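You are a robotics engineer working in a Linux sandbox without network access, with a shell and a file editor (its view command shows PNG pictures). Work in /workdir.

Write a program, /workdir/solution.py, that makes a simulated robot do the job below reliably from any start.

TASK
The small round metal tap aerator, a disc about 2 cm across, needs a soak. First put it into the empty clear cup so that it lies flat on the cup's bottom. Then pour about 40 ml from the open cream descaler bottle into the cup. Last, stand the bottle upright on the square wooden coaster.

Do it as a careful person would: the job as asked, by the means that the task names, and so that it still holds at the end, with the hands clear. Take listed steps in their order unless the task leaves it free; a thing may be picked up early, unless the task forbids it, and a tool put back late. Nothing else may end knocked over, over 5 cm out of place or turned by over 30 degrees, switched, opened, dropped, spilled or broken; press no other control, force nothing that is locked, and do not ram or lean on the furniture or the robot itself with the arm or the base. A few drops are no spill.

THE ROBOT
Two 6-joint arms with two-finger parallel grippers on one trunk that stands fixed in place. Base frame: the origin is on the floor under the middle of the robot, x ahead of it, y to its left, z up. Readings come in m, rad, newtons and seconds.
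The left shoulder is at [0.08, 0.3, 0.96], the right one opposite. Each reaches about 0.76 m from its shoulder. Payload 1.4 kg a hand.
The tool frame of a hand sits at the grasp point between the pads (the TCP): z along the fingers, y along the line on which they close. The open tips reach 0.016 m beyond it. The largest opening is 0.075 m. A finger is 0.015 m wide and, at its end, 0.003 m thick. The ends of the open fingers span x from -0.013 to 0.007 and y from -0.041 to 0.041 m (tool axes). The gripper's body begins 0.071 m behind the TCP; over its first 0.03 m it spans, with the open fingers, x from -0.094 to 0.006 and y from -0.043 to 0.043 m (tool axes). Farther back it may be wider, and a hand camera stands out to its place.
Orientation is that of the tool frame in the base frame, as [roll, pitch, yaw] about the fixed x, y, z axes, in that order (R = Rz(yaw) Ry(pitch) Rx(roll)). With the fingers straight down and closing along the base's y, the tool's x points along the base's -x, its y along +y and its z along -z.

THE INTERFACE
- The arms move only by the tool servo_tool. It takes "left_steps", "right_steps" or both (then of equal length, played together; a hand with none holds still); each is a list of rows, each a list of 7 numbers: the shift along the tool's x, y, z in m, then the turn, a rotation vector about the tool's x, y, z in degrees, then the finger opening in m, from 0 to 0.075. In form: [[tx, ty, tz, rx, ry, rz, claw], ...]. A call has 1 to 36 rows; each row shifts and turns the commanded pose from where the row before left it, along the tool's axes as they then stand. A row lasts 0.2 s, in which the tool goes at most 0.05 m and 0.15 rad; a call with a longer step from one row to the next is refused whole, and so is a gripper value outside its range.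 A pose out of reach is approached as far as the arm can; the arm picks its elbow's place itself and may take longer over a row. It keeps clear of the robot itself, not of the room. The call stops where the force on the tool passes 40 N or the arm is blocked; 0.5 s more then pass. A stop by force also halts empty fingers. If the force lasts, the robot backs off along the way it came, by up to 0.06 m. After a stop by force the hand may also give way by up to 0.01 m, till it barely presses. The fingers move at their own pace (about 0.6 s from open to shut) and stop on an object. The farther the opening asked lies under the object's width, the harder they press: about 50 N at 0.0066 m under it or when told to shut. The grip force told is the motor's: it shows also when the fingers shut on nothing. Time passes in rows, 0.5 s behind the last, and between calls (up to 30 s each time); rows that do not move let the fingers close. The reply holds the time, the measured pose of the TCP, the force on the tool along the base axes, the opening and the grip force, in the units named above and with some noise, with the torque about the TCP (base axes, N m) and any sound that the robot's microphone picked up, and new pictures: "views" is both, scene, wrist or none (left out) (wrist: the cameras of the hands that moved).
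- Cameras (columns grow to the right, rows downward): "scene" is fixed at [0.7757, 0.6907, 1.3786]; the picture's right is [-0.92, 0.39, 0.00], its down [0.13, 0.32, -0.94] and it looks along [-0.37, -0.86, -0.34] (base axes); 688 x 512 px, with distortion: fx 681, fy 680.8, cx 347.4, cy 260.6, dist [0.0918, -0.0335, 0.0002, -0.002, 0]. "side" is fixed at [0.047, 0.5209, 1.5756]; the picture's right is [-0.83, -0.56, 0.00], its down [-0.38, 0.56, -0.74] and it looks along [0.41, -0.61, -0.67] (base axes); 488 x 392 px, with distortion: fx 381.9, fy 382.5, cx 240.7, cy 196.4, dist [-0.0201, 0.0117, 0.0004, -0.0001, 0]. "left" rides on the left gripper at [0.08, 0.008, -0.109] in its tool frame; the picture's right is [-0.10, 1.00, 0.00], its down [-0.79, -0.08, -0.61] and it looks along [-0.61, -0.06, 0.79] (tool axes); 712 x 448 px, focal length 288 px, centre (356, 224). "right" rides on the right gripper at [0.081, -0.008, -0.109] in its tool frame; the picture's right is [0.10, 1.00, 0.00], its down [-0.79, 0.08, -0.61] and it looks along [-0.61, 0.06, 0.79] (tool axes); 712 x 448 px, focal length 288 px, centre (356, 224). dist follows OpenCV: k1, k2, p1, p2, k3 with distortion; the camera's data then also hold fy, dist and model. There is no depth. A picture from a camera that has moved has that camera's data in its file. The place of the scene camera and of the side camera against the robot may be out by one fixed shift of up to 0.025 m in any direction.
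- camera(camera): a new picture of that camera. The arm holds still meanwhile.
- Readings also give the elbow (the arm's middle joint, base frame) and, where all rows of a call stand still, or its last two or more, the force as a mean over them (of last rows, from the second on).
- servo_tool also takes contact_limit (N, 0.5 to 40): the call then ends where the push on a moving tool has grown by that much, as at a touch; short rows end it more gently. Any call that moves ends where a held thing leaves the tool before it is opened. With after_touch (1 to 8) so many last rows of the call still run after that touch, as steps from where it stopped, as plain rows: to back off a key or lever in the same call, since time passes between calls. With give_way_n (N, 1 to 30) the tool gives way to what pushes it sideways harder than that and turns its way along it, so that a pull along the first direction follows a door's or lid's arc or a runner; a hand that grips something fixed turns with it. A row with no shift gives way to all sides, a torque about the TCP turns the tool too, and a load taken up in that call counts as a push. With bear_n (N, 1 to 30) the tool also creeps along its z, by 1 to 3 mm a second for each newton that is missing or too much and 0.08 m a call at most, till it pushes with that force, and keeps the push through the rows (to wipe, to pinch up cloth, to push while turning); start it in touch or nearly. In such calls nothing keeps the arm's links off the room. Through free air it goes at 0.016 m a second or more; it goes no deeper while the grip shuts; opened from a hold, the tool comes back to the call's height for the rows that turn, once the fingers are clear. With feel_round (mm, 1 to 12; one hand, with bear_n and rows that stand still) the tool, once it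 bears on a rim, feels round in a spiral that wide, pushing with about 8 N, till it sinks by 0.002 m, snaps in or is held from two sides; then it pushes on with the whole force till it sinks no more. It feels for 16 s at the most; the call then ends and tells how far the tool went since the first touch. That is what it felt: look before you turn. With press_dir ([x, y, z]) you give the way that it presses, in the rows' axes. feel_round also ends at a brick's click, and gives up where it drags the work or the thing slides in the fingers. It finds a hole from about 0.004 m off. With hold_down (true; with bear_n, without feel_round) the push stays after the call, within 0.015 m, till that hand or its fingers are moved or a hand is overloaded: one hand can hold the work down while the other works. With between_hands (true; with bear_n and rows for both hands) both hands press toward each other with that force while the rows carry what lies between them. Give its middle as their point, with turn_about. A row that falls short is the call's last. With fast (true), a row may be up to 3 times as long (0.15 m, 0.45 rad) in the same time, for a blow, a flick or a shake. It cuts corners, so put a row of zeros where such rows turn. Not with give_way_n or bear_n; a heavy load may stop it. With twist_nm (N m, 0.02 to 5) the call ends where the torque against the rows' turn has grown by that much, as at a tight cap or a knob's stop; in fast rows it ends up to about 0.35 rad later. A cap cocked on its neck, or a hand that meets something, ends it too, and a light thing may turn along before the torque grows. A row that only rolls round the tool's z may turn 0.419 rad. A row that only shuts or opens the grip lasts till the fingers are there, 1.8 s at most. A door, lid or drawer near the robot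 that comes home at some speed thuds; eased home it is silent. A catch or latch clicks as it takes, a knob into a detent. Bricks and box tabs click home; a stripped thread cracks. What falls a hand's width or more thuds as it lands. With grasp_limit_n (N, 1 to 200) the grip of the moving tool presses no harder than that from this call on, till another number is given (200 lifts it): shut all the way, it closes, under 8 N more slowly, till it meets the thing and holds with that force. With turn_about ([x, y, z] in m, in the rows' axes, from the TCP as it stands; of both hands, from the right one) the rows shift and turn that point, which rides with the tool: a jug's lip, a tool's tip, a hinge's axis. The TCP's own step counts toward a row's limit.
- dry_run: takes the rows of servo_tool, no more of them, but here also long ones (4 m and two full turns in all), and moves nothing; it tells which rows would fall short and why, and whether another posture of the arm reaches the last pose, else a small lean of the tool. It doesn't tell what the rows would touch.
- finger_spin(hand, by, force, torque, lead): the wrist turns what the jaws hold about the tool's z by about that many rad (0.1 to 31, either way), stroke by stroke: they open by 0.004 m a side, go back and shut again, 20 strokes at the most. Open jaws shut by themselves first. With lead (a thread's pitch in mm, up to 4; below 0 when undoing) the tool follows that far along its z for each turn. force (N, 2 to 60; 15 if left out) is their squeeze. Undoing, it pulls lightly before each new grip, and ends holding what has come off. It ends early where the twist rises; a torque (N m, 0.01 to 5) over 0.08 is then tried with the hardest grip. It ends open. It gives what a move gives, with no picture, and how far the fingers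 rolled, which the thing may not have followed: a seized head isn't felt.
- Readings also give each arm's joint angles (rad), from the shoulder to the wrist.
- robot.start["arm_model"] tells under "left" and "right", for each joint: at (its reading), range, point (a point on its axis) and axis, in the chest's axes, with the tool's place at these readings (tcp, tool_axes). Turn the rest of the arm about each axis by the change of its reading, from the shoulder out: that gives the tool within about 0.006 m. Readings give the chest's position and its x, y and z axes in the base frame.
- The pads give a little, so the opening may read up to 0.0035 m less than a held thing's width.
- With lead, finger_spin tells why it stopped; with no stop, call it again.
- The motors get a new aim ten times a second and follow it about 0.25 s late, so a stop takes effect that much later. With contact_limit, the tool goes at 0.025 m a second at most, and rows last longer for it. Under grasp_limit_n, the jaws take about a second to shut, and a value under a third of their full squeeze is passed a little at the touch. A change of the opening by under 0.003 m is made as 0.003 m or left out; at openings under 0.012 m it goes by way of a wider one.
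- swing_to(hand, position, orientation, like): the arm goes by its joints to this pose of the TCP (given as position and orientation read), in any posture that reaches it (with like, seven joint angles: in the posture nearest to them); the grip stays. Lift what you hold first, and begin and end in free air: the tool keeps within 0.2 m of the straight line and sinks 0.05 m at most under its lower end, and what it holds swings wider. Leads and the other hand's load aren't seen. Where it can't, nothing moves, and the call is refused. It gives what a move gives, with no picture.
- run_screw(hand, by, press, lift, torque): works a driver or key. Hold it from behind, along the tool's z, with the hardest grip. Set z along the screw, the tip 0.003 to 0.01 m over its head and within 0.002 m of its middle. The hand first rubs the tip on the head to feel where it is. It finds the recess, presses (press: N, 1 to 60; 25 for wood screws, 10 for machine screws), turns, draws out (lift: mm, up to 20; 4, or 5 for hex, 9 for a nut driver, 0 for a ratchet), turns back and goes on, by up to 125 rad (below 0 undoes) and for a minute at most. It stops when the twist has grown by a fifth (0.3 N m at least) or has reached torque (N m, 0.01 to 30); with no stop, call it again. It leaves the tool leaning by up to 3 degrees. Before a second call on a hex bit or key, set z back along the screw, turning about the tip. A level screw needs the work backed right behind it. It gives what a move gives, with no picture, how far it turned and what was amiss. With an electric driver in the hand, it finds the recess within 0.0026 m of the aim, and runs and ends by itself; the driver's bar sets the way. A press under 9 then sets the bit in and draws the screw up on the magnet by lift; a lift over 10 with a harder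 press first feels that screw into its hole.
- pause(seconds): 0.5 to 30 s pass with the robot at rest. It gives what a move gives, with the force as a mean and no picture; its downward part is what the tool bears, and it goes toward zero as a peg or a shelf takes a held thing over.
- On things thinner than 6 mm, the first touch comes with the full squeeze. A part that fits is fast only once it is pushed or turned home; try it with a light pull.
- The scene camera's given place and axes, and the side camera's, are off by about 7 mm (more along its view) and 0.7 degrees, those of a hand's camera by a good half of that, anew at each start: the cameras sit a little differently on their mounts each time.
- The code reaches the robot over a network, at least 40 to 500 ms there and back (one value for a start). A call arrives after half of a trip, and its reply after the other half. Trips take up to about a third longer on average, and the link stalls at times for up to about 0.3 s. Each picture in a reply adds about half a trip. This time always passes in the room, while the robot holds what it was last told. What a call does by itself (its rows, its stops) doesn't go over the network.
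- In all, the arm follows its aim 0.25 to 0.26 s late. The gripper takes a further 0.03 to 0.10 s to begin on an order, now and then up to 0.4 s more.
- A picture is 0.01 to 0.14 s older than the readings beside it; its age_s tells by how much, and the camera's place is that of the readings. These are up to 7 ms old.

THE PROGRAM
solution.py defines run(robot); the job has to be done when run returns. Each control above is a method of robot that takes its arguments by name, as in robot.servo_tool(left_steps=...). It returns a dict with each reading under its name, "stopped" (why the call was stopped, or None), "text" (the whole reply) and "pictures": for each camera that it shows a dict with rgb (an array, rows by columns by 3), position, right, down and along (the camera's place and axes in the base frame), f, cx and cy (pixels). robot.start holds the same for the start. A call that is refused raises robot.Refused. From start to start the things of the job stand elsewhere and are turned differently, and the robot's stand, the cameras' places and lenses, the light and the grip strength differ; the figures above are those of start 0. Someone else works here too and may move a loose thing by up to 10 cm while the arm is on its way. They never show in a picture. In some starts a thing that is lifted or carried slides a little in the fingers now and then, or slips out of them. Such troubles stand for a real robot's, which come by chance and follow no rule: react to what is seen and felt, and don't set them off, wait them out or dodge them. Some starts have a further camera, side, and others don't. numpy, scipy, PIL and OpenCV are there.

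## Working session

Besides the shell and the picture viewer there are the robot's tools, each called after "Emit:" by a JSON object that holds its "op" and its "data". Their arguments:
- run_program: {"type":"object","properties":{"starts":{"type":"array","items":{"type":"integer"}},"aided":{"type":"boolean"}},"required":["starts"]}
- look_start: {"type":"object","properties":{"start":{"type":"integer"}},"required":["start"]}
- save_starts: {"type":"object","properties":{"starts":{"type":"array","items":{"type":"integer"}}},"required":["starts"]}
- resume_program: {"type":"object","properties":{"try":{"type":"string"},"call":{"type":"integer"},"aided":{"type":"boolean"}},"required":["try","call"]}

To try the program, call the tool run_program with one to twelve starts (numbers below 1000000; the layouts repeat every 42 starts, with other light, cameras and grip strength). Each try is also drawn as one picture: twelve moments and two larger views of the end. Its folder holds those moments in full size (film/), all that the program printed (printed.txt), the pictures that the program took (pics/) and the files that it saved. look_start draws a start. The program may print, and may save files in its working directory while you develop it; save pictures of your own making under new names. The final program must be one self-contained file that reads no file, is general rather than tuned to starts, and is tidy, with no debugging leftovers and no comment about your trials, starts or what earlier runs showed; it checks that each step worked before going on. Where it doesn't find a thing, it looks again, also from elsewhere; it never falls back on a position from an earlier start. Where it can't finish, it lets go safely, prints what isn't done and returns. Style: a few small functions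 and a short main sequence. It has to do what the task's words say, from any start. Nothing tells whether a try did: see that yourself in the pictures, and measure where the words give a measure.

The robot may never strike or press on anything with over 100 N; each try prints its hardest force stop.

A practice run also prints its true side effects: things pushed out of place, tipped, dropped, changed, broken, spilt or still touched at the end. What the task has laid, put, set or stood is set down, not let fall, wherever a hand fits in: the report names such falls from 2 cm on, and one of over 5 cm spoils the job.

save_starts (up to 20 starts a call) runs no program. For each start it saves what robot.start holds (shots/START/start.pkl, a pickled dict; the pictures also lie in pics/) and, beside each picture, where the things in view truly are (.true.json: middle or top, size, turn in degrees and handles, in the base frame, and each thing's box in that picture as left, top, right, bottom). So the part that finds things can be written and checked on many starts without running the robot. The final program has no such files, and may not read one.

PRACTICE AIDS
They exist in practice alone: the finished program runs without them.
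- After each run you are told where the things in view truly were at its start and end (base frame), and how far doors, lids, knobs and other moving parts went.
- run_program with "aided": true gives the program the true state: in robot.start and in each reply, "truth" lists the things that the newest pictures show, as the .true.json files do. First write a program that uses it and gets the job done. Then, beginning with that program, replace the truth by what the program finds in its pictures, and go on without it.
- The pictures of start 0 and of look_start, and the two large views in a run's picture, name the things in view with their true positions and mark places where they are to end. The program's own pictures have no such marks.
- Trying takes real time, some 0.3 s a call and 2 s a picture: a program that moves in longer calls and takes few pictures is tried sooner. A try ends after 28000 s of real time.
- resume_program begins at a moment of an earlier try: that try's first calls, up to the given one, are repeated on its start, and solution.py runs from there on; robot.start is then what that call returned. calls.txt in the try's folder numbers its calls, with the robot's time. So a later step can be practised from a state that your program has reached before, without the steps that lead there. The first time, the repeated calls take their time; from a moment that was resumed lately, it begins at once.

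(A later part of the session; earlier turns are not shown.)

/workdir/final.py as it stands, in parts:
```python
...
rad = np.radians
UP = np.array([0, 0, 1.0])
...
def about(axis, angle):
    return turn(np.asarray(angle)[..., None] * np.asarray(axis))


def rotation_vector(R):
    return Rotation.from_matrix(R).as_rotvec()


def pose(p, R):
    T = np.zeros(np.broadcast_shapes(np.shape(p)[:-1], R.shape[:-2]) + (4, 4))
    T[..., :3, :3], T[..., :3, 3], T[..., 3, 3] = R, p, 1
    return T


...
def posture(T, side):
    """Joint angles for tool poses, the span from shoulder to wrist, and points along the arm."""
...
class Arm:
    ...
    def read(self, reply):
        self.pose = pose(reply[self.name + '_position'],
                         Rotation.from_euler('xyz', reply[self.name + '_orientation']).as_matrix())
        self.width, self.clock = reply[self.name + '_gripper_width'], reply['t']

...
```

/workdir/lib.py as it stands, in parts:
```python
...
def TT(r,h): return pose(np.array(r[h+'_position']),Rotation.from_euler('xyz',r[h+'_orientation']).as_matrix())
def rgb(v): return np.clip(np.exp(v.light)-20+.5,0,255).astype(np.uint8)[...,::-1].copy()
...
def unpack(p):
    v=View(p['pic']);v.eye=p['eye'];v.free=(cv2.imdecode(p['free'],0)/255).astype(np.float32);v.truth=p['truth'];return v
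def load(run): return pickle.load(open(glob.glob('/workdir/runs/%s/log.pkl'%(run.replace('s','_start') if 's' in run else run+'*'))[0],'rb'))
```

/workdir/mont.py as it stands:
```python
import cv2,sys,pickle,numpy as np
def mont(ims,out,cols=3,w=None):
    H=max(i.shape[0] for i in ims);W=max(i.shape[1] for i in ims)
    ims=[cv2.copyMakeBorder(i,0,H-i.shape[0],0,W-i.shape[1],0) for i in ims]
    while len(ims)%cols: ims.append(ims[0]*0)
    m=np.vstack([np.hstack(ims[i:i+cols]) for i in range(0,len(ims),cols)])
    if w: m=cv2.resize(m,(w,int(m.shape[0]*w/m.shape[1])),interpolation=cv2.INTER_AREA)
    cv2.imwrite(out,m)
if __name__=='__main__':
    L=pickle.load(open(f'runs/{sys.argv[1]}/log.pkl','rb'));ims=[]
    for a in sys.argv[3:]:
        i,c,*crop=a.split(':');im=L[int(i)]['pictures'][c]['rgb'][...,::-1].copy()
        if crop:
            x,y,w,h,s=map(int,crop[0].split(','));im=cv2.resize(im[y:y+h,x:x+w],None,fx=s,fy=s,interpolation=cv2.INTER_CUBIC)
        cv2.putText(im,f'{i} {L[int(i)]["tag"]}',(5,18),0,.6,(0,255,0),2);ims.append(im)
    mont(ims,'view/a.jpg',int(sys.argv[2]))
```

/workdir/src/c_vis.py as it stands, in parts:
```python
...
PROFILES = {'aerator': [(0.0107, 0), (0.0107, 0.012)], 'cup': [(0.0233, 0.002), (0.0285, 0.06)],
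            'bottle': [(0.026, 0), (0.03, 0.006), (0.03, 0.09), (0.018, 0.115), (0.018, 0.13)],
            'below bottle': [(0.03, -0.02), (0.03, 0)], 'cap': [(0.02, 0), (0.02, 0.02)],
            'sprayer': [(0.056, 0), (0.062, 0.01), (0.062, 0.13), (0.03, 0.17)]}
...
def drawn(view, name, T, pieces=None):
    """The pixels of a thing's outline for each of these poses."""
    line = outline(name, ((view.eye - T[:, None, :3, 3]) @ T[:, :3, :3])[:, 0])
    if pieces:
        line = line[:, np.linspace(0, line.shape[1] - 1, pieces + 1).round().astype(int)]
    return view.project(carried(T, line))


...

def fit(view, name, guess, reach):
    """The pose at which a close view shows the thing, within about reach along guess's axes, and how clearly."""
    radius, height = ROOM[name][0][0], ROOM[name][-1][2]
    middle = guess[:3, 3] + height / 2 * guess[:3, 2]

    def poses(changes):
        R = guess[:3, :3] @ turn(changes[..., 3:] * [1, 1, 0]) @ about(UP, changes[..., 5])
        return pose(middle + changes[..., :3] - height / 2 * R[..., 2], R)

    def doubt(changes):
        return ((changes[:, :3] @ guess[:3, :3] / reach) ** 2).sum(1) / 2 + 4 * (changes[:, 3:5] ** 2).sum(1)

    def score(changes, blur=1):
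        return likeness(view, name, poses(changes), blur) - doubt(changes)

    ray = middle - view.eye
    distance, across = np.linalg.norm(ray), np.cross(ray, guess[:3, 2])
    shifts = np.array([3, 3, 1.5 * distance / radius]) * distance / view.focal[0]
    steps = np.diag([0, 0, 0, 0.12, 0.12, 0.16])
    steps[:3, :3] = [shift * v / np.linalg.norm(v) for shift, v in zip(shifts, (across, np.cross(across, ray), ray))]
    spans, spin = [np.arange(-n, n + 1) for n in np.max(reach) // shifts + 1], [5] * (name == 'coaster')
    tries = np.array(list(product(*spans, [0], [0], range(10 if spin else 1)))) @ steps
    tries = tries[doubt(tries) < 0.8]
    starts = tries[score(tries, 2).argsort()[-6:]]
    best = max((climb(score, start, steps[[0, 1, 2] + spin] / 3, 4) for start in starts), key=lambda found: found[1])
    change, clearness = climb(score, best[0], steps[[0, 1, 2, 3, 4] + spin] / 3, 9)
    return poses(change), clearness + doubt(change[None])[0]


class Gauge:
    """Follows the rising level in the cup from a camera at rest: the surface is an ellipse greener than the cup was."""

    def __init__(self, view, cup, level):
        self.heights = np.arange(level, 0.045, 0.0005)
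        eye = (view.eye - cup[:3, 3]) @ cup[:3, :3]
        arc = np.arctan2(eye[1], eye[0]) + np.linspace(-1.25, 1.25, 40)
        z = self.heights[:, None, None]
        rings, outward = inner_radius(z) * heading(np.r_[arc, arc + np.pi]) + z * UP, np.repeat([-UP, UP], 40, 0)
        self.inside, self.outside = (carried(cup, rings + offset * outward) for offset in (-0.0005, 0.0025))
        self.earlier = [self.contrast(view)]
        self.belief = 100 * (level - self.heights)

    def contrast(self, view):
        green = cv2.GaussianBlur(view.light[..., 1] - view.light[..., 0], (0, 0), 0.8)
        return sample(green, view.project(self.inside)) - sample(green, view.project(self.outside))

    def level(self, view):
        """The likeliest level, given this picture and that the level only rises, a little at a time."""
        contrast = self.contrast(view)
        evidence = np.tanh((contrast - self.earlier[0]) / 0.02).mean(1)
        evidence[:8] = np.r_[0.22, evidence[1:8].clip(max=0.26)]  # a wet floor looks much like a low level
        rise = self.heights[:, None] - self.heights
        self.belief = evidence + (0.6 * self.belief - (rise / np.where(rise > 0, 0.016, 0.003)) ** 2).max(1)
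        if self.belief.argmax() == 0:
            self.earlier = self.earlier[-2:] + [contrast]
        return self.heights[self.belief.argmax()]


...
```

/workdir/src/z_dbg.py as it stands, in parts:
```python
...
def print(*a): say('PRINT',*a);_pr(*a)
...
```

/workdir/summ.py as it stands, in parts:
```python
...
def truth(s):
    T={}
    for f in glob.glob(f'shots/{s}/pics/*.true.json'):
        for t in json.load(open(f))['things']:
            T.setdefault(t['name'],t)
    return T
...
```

View /workdir/view/a.jpg

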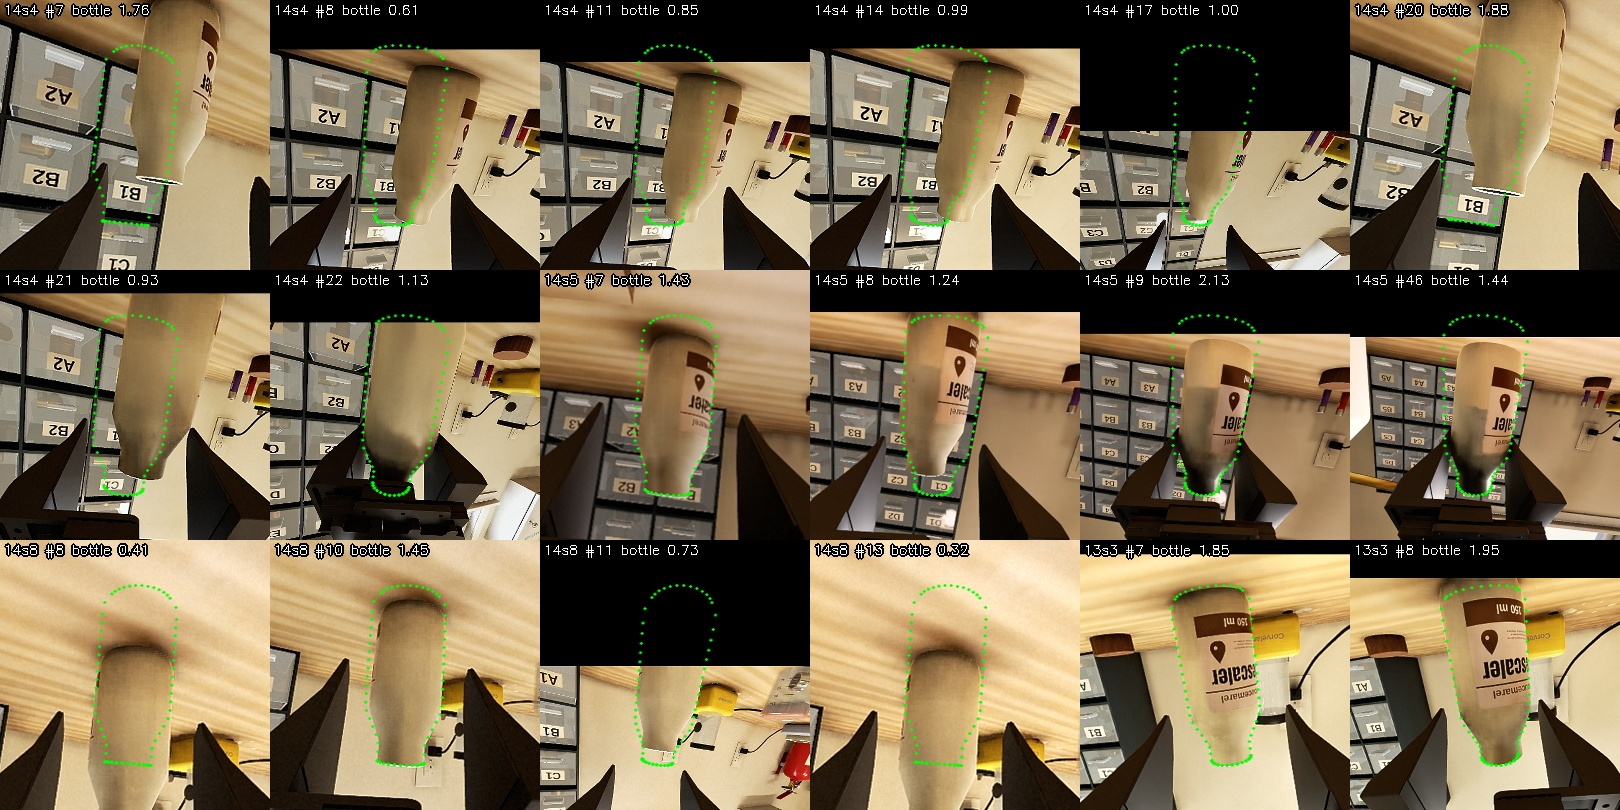

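```bash
cd /workdir; cat > t33.py <<'E'
from lib import *
import lib
src=open('src/c_vis.py').read();exec(src[src.index('def fit('):src.index('class Gauge')].replace('4 * (changes[:, 3:5]','.3 * (changes[:, 3:5]'),lib.__dict__)
ims=[]
for run,ix in(('014s8',(8,10,13)),('014s5',(7,8))):
  L=load(run)
  for i in ix:
    e=L[i];v=unpack(e['view']);t=v.truth['bottle'];f=np.r_[t['centre'][:2],.9];best=None
    for a in(-12,-6,0):
        g=pose(f+[0,0,.04],about([0,1,0],rad(a)));T,c=lib.fit(v,'bottle',g,.04)
        if best is None or c>best[1]: best=T,c
    T,c=best;print(run,i,t['size'],'%.2f'%c,((T[:3,3]-f)*1e3).round(),np.degrees(T[:2,2]).round(1),v.eye.round(3),v.axes[2].round(2))
    im=rgb(v)
    for k,t in v.truth.items():
        if k in PROFILES or k=='coaster':
            for p in drawn(v,k,pose(np.r_[t['centre'][:2],.9],about(UP,rad(t['yaw'])))[None])[0]: cv2.circle(im,(int(p[0]*16),int(p[1]*16)),18,(255,0,0),-1,cv2.LINE_AA,4)
    for p in drawn(v,'bottle',T[None])[0]: cv2.circle(im,(int(p[0]*16),int(p[1]*16)),18,(0,255,0),-1,cv2.LINE_AA,4)
    ims.append(im)
mont([ims[1],ims[3]],'view/a.jpg',2)
E
python3 t33.py
```

```text
014s8 8 [0.06, 0.058, 0.13] 2.30 [23. 16. 56.] [-9.4 -4.2] [ 0.514 -0.14   1.034] [ 0.91  0.4  -0.04]
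014s8 10 [0.06, 0.058, 0.13] 2.40 [25. 13. 50.] [-8.9 -4.3] [ 0.517 -0.143  1.03 ] [ 0.91  0.41 -0.05]
014s8 13 [0.06, 0.058, 0.13] 2.11 [24. 16. 53.] [-10.3  -5. ] [ 0.514 -0.14   1.03 ] [ 0.91  0.41 -0.05]
014s5 7 [0.06, 0.058, 0.13] 2.33 [24.  8. 37.] [-3.7 -3.9] [ 0.504 -0.096  1.029] [ 1.   -0.04 -0.05]
014s5 8 [0.06, 0.058, 0.13] 2.16 [-9.  0.  6.] [-0.  -0.3] [ 0.551 -0.095  0.974] [ 0.95 -0.04  0.31]
```

View /workdir/view/a.jpg

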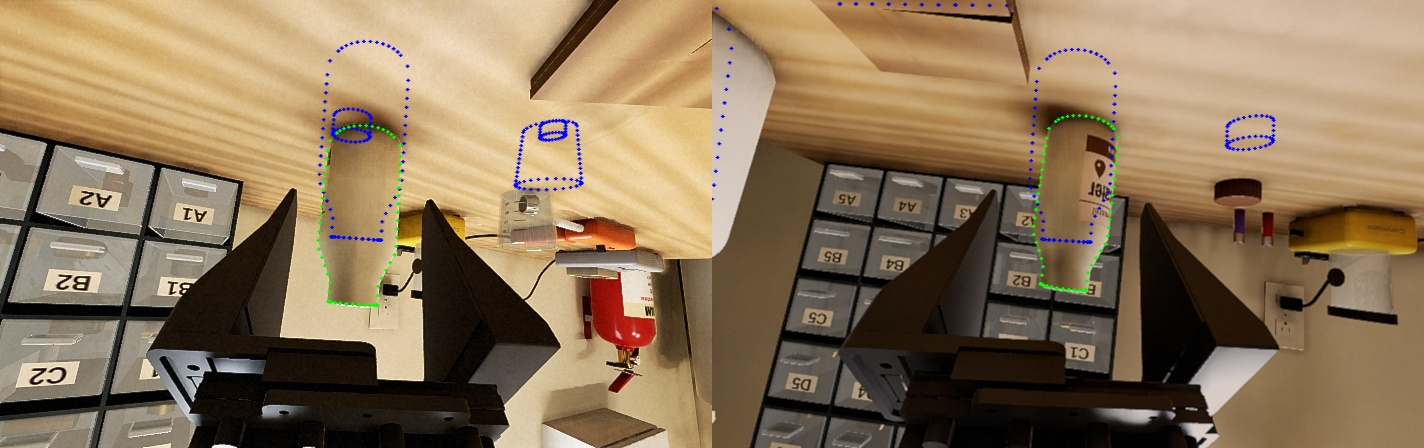

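```bash
cd /workdir; python3 - <<'E'
from lib import *
d=pickle.load(open('shots/0/start.pkl','rb'))
for run,ix in(('014s8',(1,4,8,10,11,13)),('014s5',(7,8,11,12)),('013s3',(7,8)),('014s4',(7,20))):
  L=load(run)
  for i in ix:
    e=L[i];p=e['view']['pic'];s=min((1,-1),key=lambda s:np.linalg.norm(e['arms'][s][:3,3]-p['position']));h='left' if s>0 else 'right'
    q=d['pictures'][h];C=lambda q:pose(np.array(q['position']),np.array([q[x] for x in('right','down','along')]).T)
    T=C(p)@np.linalg.inv(C(q))@TT(d,h);A=e['arms'][s];j,sp,_=posture(A,s)
    print(run,i,h,p.get('age_s'),((T-A)[:3,3]*1e3).round(1),np.degrees(rotation_vector(A[:3,:3].T@T[:3,:3])).round(1),j.round(2),sp.round(3))
E
grep -n "travel" runs/014_start5/out.txt | sed -n 4,5p; sed -n 64,67p runs/014_start8/calls.txt
```

```text
014s8 1 left 0.113 [ 1.1 -0.6  0.9] [ 0.2 -0.1  0.1] [-0.19 -0.2   2.24  0.22 -0.   -0.  ] 0.28
014s8 4 left 0.102 [ 0.7 -0.5  1. ] [ 0.1 -0.1  0.1] [-0.22  0.67  1.12  0.29  0.   -0.  ] 0.467
014s8 8 right 0.114 [-0.7  0.6  3.5] [ 0.2 -0.4 -0. ] [0.35 0.86 0.62 0.8  0.01 0.  ] 0.507
014s8 10 right 0.128 [-0.7  0.4  1.7] [ 0.1 -0.1  0. ] [ 0.36  0.86  0.62  0.8   0.01 -0.  ] 0.507
014s8 11 right 0.117 [-1.1  0.3  0.9] [-0. -0. -0.] [ 0.36  0.59  1.21  0.   -0.   -0.  ] 0.457
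014s8 13 right 0.102 [-1.5  0.1  1.7] [ 0.1 -0.2  0. ] [0.35 0.85 0.63 0.79 0.01 0.  ] 0.506
014s5 7 right 0.129 [-0.2  1.9  1.8] [-0.1 -0.2 -0. ] [ 0.42  0.99  0.35  1.01 -0.38  0.37] 0.515
014s5 8 right 0.102 [-0.5  1.9  0.9] [-0.1 -0.1 -0. ] [ 0.43  0.73  1.13  0.1  -0.51  0.21] 0.465
014s5 11 right 0.115 [-2.   1.1  0.6] [-0.2 -0.1 -0. ] [ 0.48  0.63  1.16  0.45  0.61 -0.87] 0.462
014s5 12 left 0.107 [ 1.3 -1.4  0.8] [-0.1 -0.2 -0.1] [-0.01  0.49  1.24  0.9  -0.69  0.85] 0.452
013s3 7 left 0.022 [ 1.4 -0.6  1.4] [ 0.1 -0.2  0.1] [-0.53  0.7   1.31 -0.16  0.36 -0.11] 0.444
013s3 8 left 0.037 [ 1.4 -0.8  1.4] [ 0.  -0.2  0.1] [-0.51  0.93  0.85  0.09  0.34 -0.11] 0.492
014s4 7 right 0.03 [-1.1  1.1 -5. ] [-0.   0.8  0.1] [ 0.37  1.02  0.35  0.94 -0.    0.01] 0.515
014s4 20 right 0.05 [0.3 1.3 3.8] [ 0.  -0.6  0.1] [0.35 0.89 0.55 0.86 0.   0.  ] 0.51
26: 47  67.5 travel (1 calls) right to [ 0.633 -0.1    1.01 ] -6/48 err [-2.4  1.2 14.4]
37: 62  89.3 travel (1 calls) right to [0.557 0.026 1.031] 79/74 err [ 5.1 -1.4  7.4]
64 79.5 s servo_tool
65 83.2 s servo_tool
66 83.2 s camera
67 85.5 s servo_tool
```

```bash
cd /workdir && ls && wc -l src/*.py && cat build.sh
```

```text
__pycache__
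arm1.py
build.sh
core.py
ed.py
exp1.py
exp2.py
exp3.py
exp4.py
exp5.py
exp6.py
exp7.py
final.py
kin.py
lib.py
lib0.py
model.py
mont.py
pics
runs
setw.py
shots
solution.py
src
start0
summ.py
surveys.pkl
t1.py
t10.py
t11.py
t12.py
t13.py
t14.py
t15.py
t16.py
t17.py
t18.py
t19.py
t2.py
t20.py
t21.py
t22.py
t23.py
t24.py
t25.py
t26.py
t27.py
t28.py
t29.py
t3.py
t30.py
t31.py
t32.py
t33.py
t4.py
t5.py
t6.py
t7.py
t8.py
t9.py
view
vis0.py
  131 src/a_geo.py
  203 src/b_plan.py
  201 src/c_vis.py
   99 src/d_arm.py
   91 src/e_find.py
  285 src/f_job.py
   72 src/z_dbg.py
 1082 total
#!/bin/bash
cd /workdir; cat src/[a-f]_*.py > final.py
if [ "$1" = final ]; then cp final.py solution.py; else cat final.py $(ls src/y_aid.py 2>/dev/null) src/z_dbg.py > solution.py; fi
python3 -m py_compile solution.py && wc -l final.py
```

```bash
cd /workdir && cat src/a_geo.py src/b_plan.py
```

```text
"""Put the aerator into the cup, pour 40 ml of descaler over it and stand the bottle on the coaster."""
from collections import namedtuple
from itertools import product

import cv2
import numpy as np
from scipy import ndimage
from scipy.optimize import least_squares
from scipy.spatial.transform import Rotation

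rad = np.radians
UP = np.array([0, 0, 1.0])
BENCH = 0.9
OPEN = 0.075
CUP_FLOOR = 0.004
DOSE = 40


class Setback(Exception):
    """A step did not work as planned."""


# ---------------------------------------------------------------- geometry

def turn(vector):
    vector = np.array(vector, float)
    return Rotation.from_rotvec(vector.reshape(-1, 3)).as_matrix().reshape(vector.shape[:-1] + (3, 3))


def about(axis, angle):
    return turn(np.asarray(angle)[..., None] * np.asarray(axis))


def rotation_vector(R):
    return Rotation.from_matrix(R).as_rotvec()


def pose(p, R):
    T = np.zeros(np.broadcast_shapes(np.shape(p)[:-1], R.shape[:-2]) + (4, 4))
    T[..., :3, :3], T[..., :3, 3], T[..., 3, 3] = R, p, 1
    return T


def moved(T, shift):
    return pose(T[..., :3, 3] + shift, T[..., :3, :3])


def carried(T, points):
    return points @ np.swapaxes(T[..., :3, :3], -1, -2) + T[..., None, :3, 3]


def heading(yaw):
    return np.stack([np.cos(yaw), np.sin(yaw), 0 * yaw], -1)


def aim(yaw, tilt):
    """Tool axes with the fingers tilted from straight down toward the given heading."""
    return about(UP, yaw) @ about([0, 1, 0], np.pi - np.asarray(tilt))


def between(A, B, count):
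    """Evenly spaced poses after A, up to B."""
    part = np.arange(1, count + 1)[:, None] / count
    swing = rotation_vector(A[:3, :3].T @ B[:3, :3])
    return pose(A[:3, 3] + part * (B - A)[:3, 3], A[:3, :3] @ turn(part * swing))


def shoulder(side):
    return np.array([0.06, 0.3 * side, 0.96])


def bearing(side, p):
    return np.arctan2(*(p - shoulder(side))[1::-1])


# ---------------------------------------------------------------- the arm's reach and bulk

UPPER_ARM, FOREARM = 0.264, 0.2522
JOINT_LOW = np.array([-2.5, -1.5, -1.0, -1.536, -1.536, -2.06])
JOINT_HIGH = np.array([2.5, 2.05, 3.05, 1.536, 1.536, 2.06])
# Balls (x, y, z, radius) in tool axes; a finger's y counts from its pad.
FINGER = np.array([[-3, 1, 8, 8], [-8, 2, -12, 11], [-6, 8, -38, 13], [-32, 6, -38, 14],
                   [-70, 8, -58, 17], [-15, 12, -60, 17]]) / 1000
HAND = np.array([[80, 0, -109, 18], [45, 0, -120, 12], [-15, 25, -85, 24], [-15, -25, -85, 24],
                 [-73, 25, -85, 24], [-73, -25, -85, 24], [-44, 0, -130, 40], [-44, 0, -180, 45],
                 [-85, 0, -170, 40]]) / 1000


def posture(T, side):
    """Joint angles for tool poses, the span from shoulder to wrist, and points along the arm."""
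    R = T[..., :3, :3]
    centre = T[..., :3, 3] - R @ [0.044, 0, 0.1663] - shoulder(side)
    yaw = np.arctan2(centre[..., 1], centre[..., 0])
    M = about(UP, -yaw) @ R
    pitch = np.arctan2(M[..., 0, 2], M[..., 2, 2]) % (2 * np.pi)
    out = np.hypot(centre[..., 0], centre[..., 1]) - 0.02 - 0.074 * np.sin(pitch)
    up = centre[..., 2] - 0.074 * np.cos(pitch)
    span = np.hypot(out, up)
    bend = np.arccos(np.clip((span ** 2 - UPPER_ARM ** 2 - FOREARM ** 2) / (2 * UPPER_ARM * FOREARM), -1, 1))
    lean = np.arctan2(out, up) - np.arctan2(FOREARM * np.sin(bend), UPPER_ARM + FOREARM * np.cos(bend))
    joints = np.stack([yaw, lean, bend + 0.24, pitch - lean - bend - 0.24, np.arcsin(M[..., 1, 2].clip(-1, 1)),
                       np.arctan2(M[..., 1, 0], M[..., 1, 1])], -1)
    part = np.linspace(0, 1, 5)
    radial = 0.02 + np.multiply.outer(UPPER_ARM * np.sin(lean), 1 - part) + np.multiply.outer(out, part)
    height = np.multiply.outer(UPPER_ARM * np.cos(lean), 1 - part) + np.multiply.outer(up, part)
    return joints, span, shoulder(side) + radial[..., None] * heading(yaw)[..., None, :] + height[..., None] * UP


def bulk(T, side, opening, load=()):
    """Centres and radii of balls that stand for the hand (its camera first), its load and the forearm."""
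    finger = FINGER + [0, opening / 2, 0, 0]
    balls = np.vstack([HAND, finger, finger * [1, -1, 1, 1], np.reshape(load, (-1, 4))])
    return np.concatenate([carried(T, balls[:, :3]), posture(T, side)[2]], -2), np.r_[balls[:, 3], [0.042] * 5]


def gap(centres, radii, posts):
    """The least room between balls and upright posts (x, y, radius, bottom, top); height counts double."""
    x, y, z = np.moveaxis(centres[..., None, :], -1, 0)
    aside = np.hypot(x - posts[:, 0], y - posts[:, 1]) - posts[:, 2] - radii[:, None]
    above = 2 * (np.maximum(z - posts[:, 4], posts[:, 3] - z) - radii[:, None])
    return np.maximum(aside, above).min((-1, -2))


def risk(T, side, posts, opening=OPEN, load=()):
    """How near tool poses come to a collision or to the arm's limits: 0 is at ease, from 1 on it can't be done."""
    joints, span, _ = posture(T, side)
    centres, radii = bulk(T, side, opening, load)
    return np.max([1 - gap(centres, radii, posts) / 0.035,
                   1 - (centres[..., 0, 2] - BENCH - 0.014) / 0.02,
                   1 - np.minimum(joints - JOINT_LOW, JOINT_HIGH - joints).min(-1) / 0.15,
                   (span - 0.48) / 0.036, 0 * span], 0)


# ---------------------------------------------------------------- planning

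# The room that each thing takes, as posts (radius, bottom, top) over its foot.
ROOM = {'aerator': [(0.011, 0, 0.012)], 'cup': [(0.03, 0, 0.06)], 'bottle': [(0.03, 0, 0.105), (0.019, 0, 0.13)],
        'coaster': [(0.055, 0, 0.012)], 'cap': [(0.021, 0, 0.02)],
        'pad': [(0.033, 0, 0.012), (0.019, 0, 0.055)], 'pad end': [(0.033, 0, 0.012), (0.019, 0, 0.055)],
        'sprayer': [(0.062, 0, 0.17), (0.035, 0, 0.26), (0.11, 0.19, 0.21)]}
# Ways to hold a thing: tilts of the fingers, the TCP's height over the foot and its distance short of the axis.
Hold = namedtuple('Hold', 'tilts height short opening squeeze width')
PINCH = Hold(np.arange(20, 56, 2.5), 0.019, 0.007, 0.045, 20, 0.0205)
OVER_CUP = Hold(np.arange(20, 73, 4), 0.066, 0.005, 0.03, 20, 0.0205)
NECK = Hold(np.arange(60, 97, 4), 0.122, 0.006, 0.065, 40, 0.037)
BODY = Hold(np.arange(62, 79, 4), np.array([0.06, 0.061, 0.067, 0.075, 0.084]), 0.002, OPEN, 40, 0.0585)
RELAY = {'aerator': PINCH, 'bottle': NECK}
YAWS = rad(np.arange(-60, 61, 7.5))
Plan = namedtuple('Plan', 'risk side take put')
Pour = namedtuple('Pour', 'risk yaw swing poses')


def obstacles(places, *without):
    trunk = [0, 0, 0.1, 0, 1.0]
    return np.array([trunk] + [[*p[:2], r, p[2] + low, p[2] + high] for name, p in places.items()
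                               if name not in without for r, low, high in ROOM[name]])


def as_posts(centres, radii):
    z = centres[..., 2]
    return np.stack([centres[..., 0], centres[..., 1], radii + 0 * z, z - radii, z + radii], -1).reshape(-1, 5)


def backed_off(T, distance=0.07):
    return moved(T, -distance * T[..., :3, 2])


def load_balls(name, grip):
    radius, heights = {'aerator': (0.011, [0.006]), 'bottle': (0.03, [0.025, 0.06, 0.1])}[name]
    return [[*(grip @ [0, 0, z, 1])[:3], radius] for z in heights]


def target_in(cup, side):
    """The point of the cup to aim at: its middle, or a little nearer where the arm is at full stretch."""
    distance = np.hypot(*(cup - shoulder(side))[:2])
    return cup - np.interp(distance, [0.67, 0.71], [0, 0.008]) * heading(bearing(side, cup))


def blindness(T, target, posts, parts=(0.15, 0.9)):
    """How near the posts come to (these parts of) the lines of sight from hands at T to the target; 1 is a touch."""
    eye, part = carried(T, HAND[:1, :3]), np.linspace(*parts, 8)
    return 1 - gap(eye + part[:, None] * (target - eye), 0.012 * part, posts) / 0.02


def holds(side, foot, hold, posts):
    """For each tilt, the best tool pose to hold a thing that stands at foot, and the risk of going there."""
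    yaws = bearing(side, foot) + YAWS
    T = pose(foot + np.reshape(hold.height, (-1, 1, 1)) * UP - hold.short * heading(yaws),
             aim(yaws, rad(hold.tilts)[:, None]))
    way = np.stack([backed_off(T, distance) for distance in (0, 0.035, 0.07)])
    risks = np.maximum(risk(way, side, posts, hold.opening), 0.8 * blindness(way, foot + 0.008 * UP, posts))
    risks = risks.max(0) + 0.1 * YAWS ** 2
    return T[np.arange(len(T)), risks.argmin(1)], risks.min(1)


def pour_poses(cup, grip, yaw, swing, tips):
    """Tool poses that tip the bottle, held at grip in tool axes, toward yaw + swing with its lip over the cup."""
    way = heading(yaw + swing)
    tipped = about(np.cross(UP, way), rad(tips))
    height = np.interp(tips, [0, 30, 55, 65, 75, 85], [0.17, 0.14, 0.106, 0.098, 0.092, 0.09])
    lip = cup + height[..., None] * UP - np.interp(tips, [0, 30, 55], [0.075, 0.045, 0.012])[..., None] * way
    foot = lip - (tipped @ (0.017 * way + 0.13 * UP)[..., None])[..., 0]
    return pose(foot, tipped @ about(UP, yaw)) @ np.linalg.inv(grip)


def grip_on(thing, T):
    """The pose of a round thing in the axes of the tool at T, spun so that its x points away from the hand."""
    grip = np.linalg.inv(T) @ thing
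    return grip @ pose(0 * UP, about(UP, np.arctan2(grip[2, 1], grip[2, 0])))


def pours(places, side, grip):
    """Ways to tip the held bottle, best first; the more it tips forward, the farther the stream is from the fingers."""
    cup = target_in(places['cup'], side)
    yaw, swing = np.array(list(product(bearing(side, cup) + YAWS, rad([-70, -60, -50, 50, 60, 70])))).T
    T = pour_poses(cup, grip, yaw, swing, np.array([0, 30, 55, 75, 95.0])[:, None])
    risks = risk(T, side, obstacles(places, 'cup', 'bottle', 'aerator'), 0.06, load_balls('bottle', grip)).max(0)
    risks += 0.4 * (abs(swing) - rad(50)) + 0.02 * abs(yaw - bearing(side, cup))
    return [Pour(risks[i], yaw[i], swing[i], T[2:, i]) for i in risks.argsort()]


def plan_carry(places, name, hold, goal, *without):
    """The best hand and poses to take a thing and stand it at goal."""
    plans = []
    for side in (1, -1):
        take, taking = holds(side, places[name], hold, obstacles(places, name))
        put, putting = holds(side, goal, hold, obstacles(places, name, *without))
        risks = np.maximum(taking, putting)
        best = (risks + 0.002 * hold.tilts).argmin()
        plans.append(Plan(risks[best], side, take[best], put[best]))
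    return min(plans, key=lambda plan: plan.risk)


def plan_setting(places, side, name, grip, goal, *without):
    """The best pose to stand a held thing at goal."""
    T = pose(goal, about(UP, bearing(side, goal) + YAWS)) @ np.linalg.inv(grip)
    way = np.stack([T, moved(T, 0.03 * UP), backed_off(T)])
    risks = risk(way, side, obstacles(places, name, *without)).max(0) + 0.1 * YAWS ** 2
    return Plan(risks.min(), side, None, T[risks.argmin()])


def plan_insertion(places):
    """The best hand and poses to take the aerator and let it go, nearly level, in the cup."""
    plans = []
    for side in (1, -1):
        take, taking = holds(side, places['aerator'], PINCH, obstacles(places, 'aerator'))
        put, putting = holds(side, target_in(places['cup'], side), OVER_CUP, obstacles(places, 'aerator', 'cup'))
        slant = ((PINCH.tilts[:, None] - OVER_CUP.tilts) / 22) ** 2
        risks = (taking[:, None] ** 3 + putting ** 3 + slant ** 1.5) ** (1 / 3)
        i, j = np.unravel_index((risks + 0.01 * abs(PINCH.tilts - 30)[:, None]).argmin(), risks.shape)
        plans.append(Plan(risks[i, j], side, take[i], put[j]))
    return min(plans, key=lambda plan: plan.risk)


def plan_pouring(places):
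    """The best hand and pose to take the bottle for the pour, and if it can, to stand it on the coaster."""
    plans = []
    for side in (1, -1):
        take, taking = holds(side, places['bottle'], BODY, obstacles(places, 'bottle'))
        put, putting = holds(side, places['coaster'] + 0.012 * UP, BODY, obstacles(places, 'bottle', 'coaster'))
        for i in np.flatnonzero(taking < 1.2):
            pouring = pours(places, side, grip_on(pose(places['bottle'], np.eye(3)), take[i]))[0].risk
            total = (taking[i] ** 3 + pouring ** 3 + min(putting[i], 0.7) ** 3 + 0.05 * abs(i - 1.5) ** 2) ** (1 / 3)
            plans.append(Plan(total, side, take[i], put[i]))
    return min(plans, key=lambda plan: plan.risk, default=Plan(3, 0, None, None))


def plan_standing(places, hold=BODY):
    return plan_carry(places, 'bottle', hold, places['coaster'] + 0.012 * UP, 'coaster')


def free_spots(places, name):
    """Places on the bare bench among the known things, well clear of each."""
    hull = cv2.convexHull(np.float32([p[:2] for p in places.values()]))
    spots = np.array([[x, y, BENCH] for x, y in product(np.arange(0.36, 0.8, 0.03), np.arange(-0.36, 0.36, 0.03))
                      if cv2.pointPolygonTest(hull, (x, y), True) > 0])
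    return spots[gap(spots[:, None], np.array([ROOM[name][0][0]]), obstacles(places, name)) > 0.03]


def plan_relay(places, stages):
    """The aerator's or bottle's move to a free spot that most eases the stages, or None if none is worth it."""
    def trouble(layout):
        return sum(min(stage(layout).risk, 3) ** 3 for stage in stages)

    best, least = None, trouble(places) - 0.4
    for name in set(RELAY) & set(places):
        carries = [(plan_carry(places, name, RELAY[name], spot), spot) for spot in free_spots(places, name)[::2]]
        for plan, spot in carries:
            cost = plan.risk ** 3 / 2 + np.linalg.norm(spot - places[name]) / 2
            if plan.risk < 1.05 and cost < least:
                cost += trouble({**places, name: spot})
                if cost < least:
                    best, least = (name, spot, plan), cost
    return best


def plan_watch(places, side, name, other, load=()):
    """A pose, clear of the other arm, from which this hand's camera sees a thing past its shut fingers and load."""
    tilt, lift, askance = (42, 0.07, 0.55) if load else (48, 0.03, 0.45)
    way, aside, distance = np.array(list(product(bearing(side, places[name]) + np.arange(-1.2, 1.3, 0.15),
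                                                 [-askance, askance], [0.2, 0.24, 0.28, 0.33, 0.4]))).T
    eye = places[name] - distance[:, None] * heading(way) + (lift + 0.33 * distance[:, None]) * UP
    R = aim(way + aside, rad(tilt))
    T = pose(eye - R @ HAND[0, :3], R)
    things, middle = obstacles(places, name), places[name] + 0.4 * ROOM[name][0][2] * UP
    risks = np.max([risk(T, side, obstacles(places), 0, load), 1.5 - gap(*bulk(T, side, 0), other) / 0.06,
                    blindness(T, middle, np.vstack([other, things]), (0.2, 0.85)),
                    0.55 * blindness(T, middle, things, (1.1, 1.4)).clip(max=1)], 0)
    risks = risks ** 2 + 2.5 * abs(distance - 0.2 - 0.04 * bool(load))
    return Plan(risks.min(), side, None, T[risks.argmin()])


def plan_watched_pour(places, side, grip):
    """The pour and the other hand's place to watch it from that go best together."""
    load = load_balls('bottle', grip)
    pairs = [(pour, plan_watch(places, -side, 'cup', as_posts(*bulk(pour.poses, side, 0.06, load))))
             for pour in pours(places, side, grip)[:50]]
    return min(pairs, key=lambda pair: pair[0].risk ** 2 + pair[0].risk / 3 + pair[1].risk)


def plan_way(start, goal, side, posts, opening, load):
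    """Poses to pass from start to goal: each end is raised and drawn back as far as is best."""
    def detours(T):
        back = -heading(bearing(side, T[:3, 3]))
        return [moved(T, up * UP + far * back) for up, far in product([0, 0.04, 0.09, 0.15], [0, 0.06, 0.14])]

    def cost(A, B):
        risks = risk(between(A, B, 12), side, posts, opening, load)
        return (risks ** 4).mean() + risks.max() ** 4 + np.linalg.norm((B - A)[:3, 3])

    outs = [(cost(start, A), A) for A in detours(start)]
    ins = [(cost(goal, B), B) for B in detours(goal)]
    _, A, B = min(((a + b + cost(A, B), A, B) for (a, A), (b, B) in product(outs, ins)), key=lambda way: way[0])
    return [A, B, goal]
```

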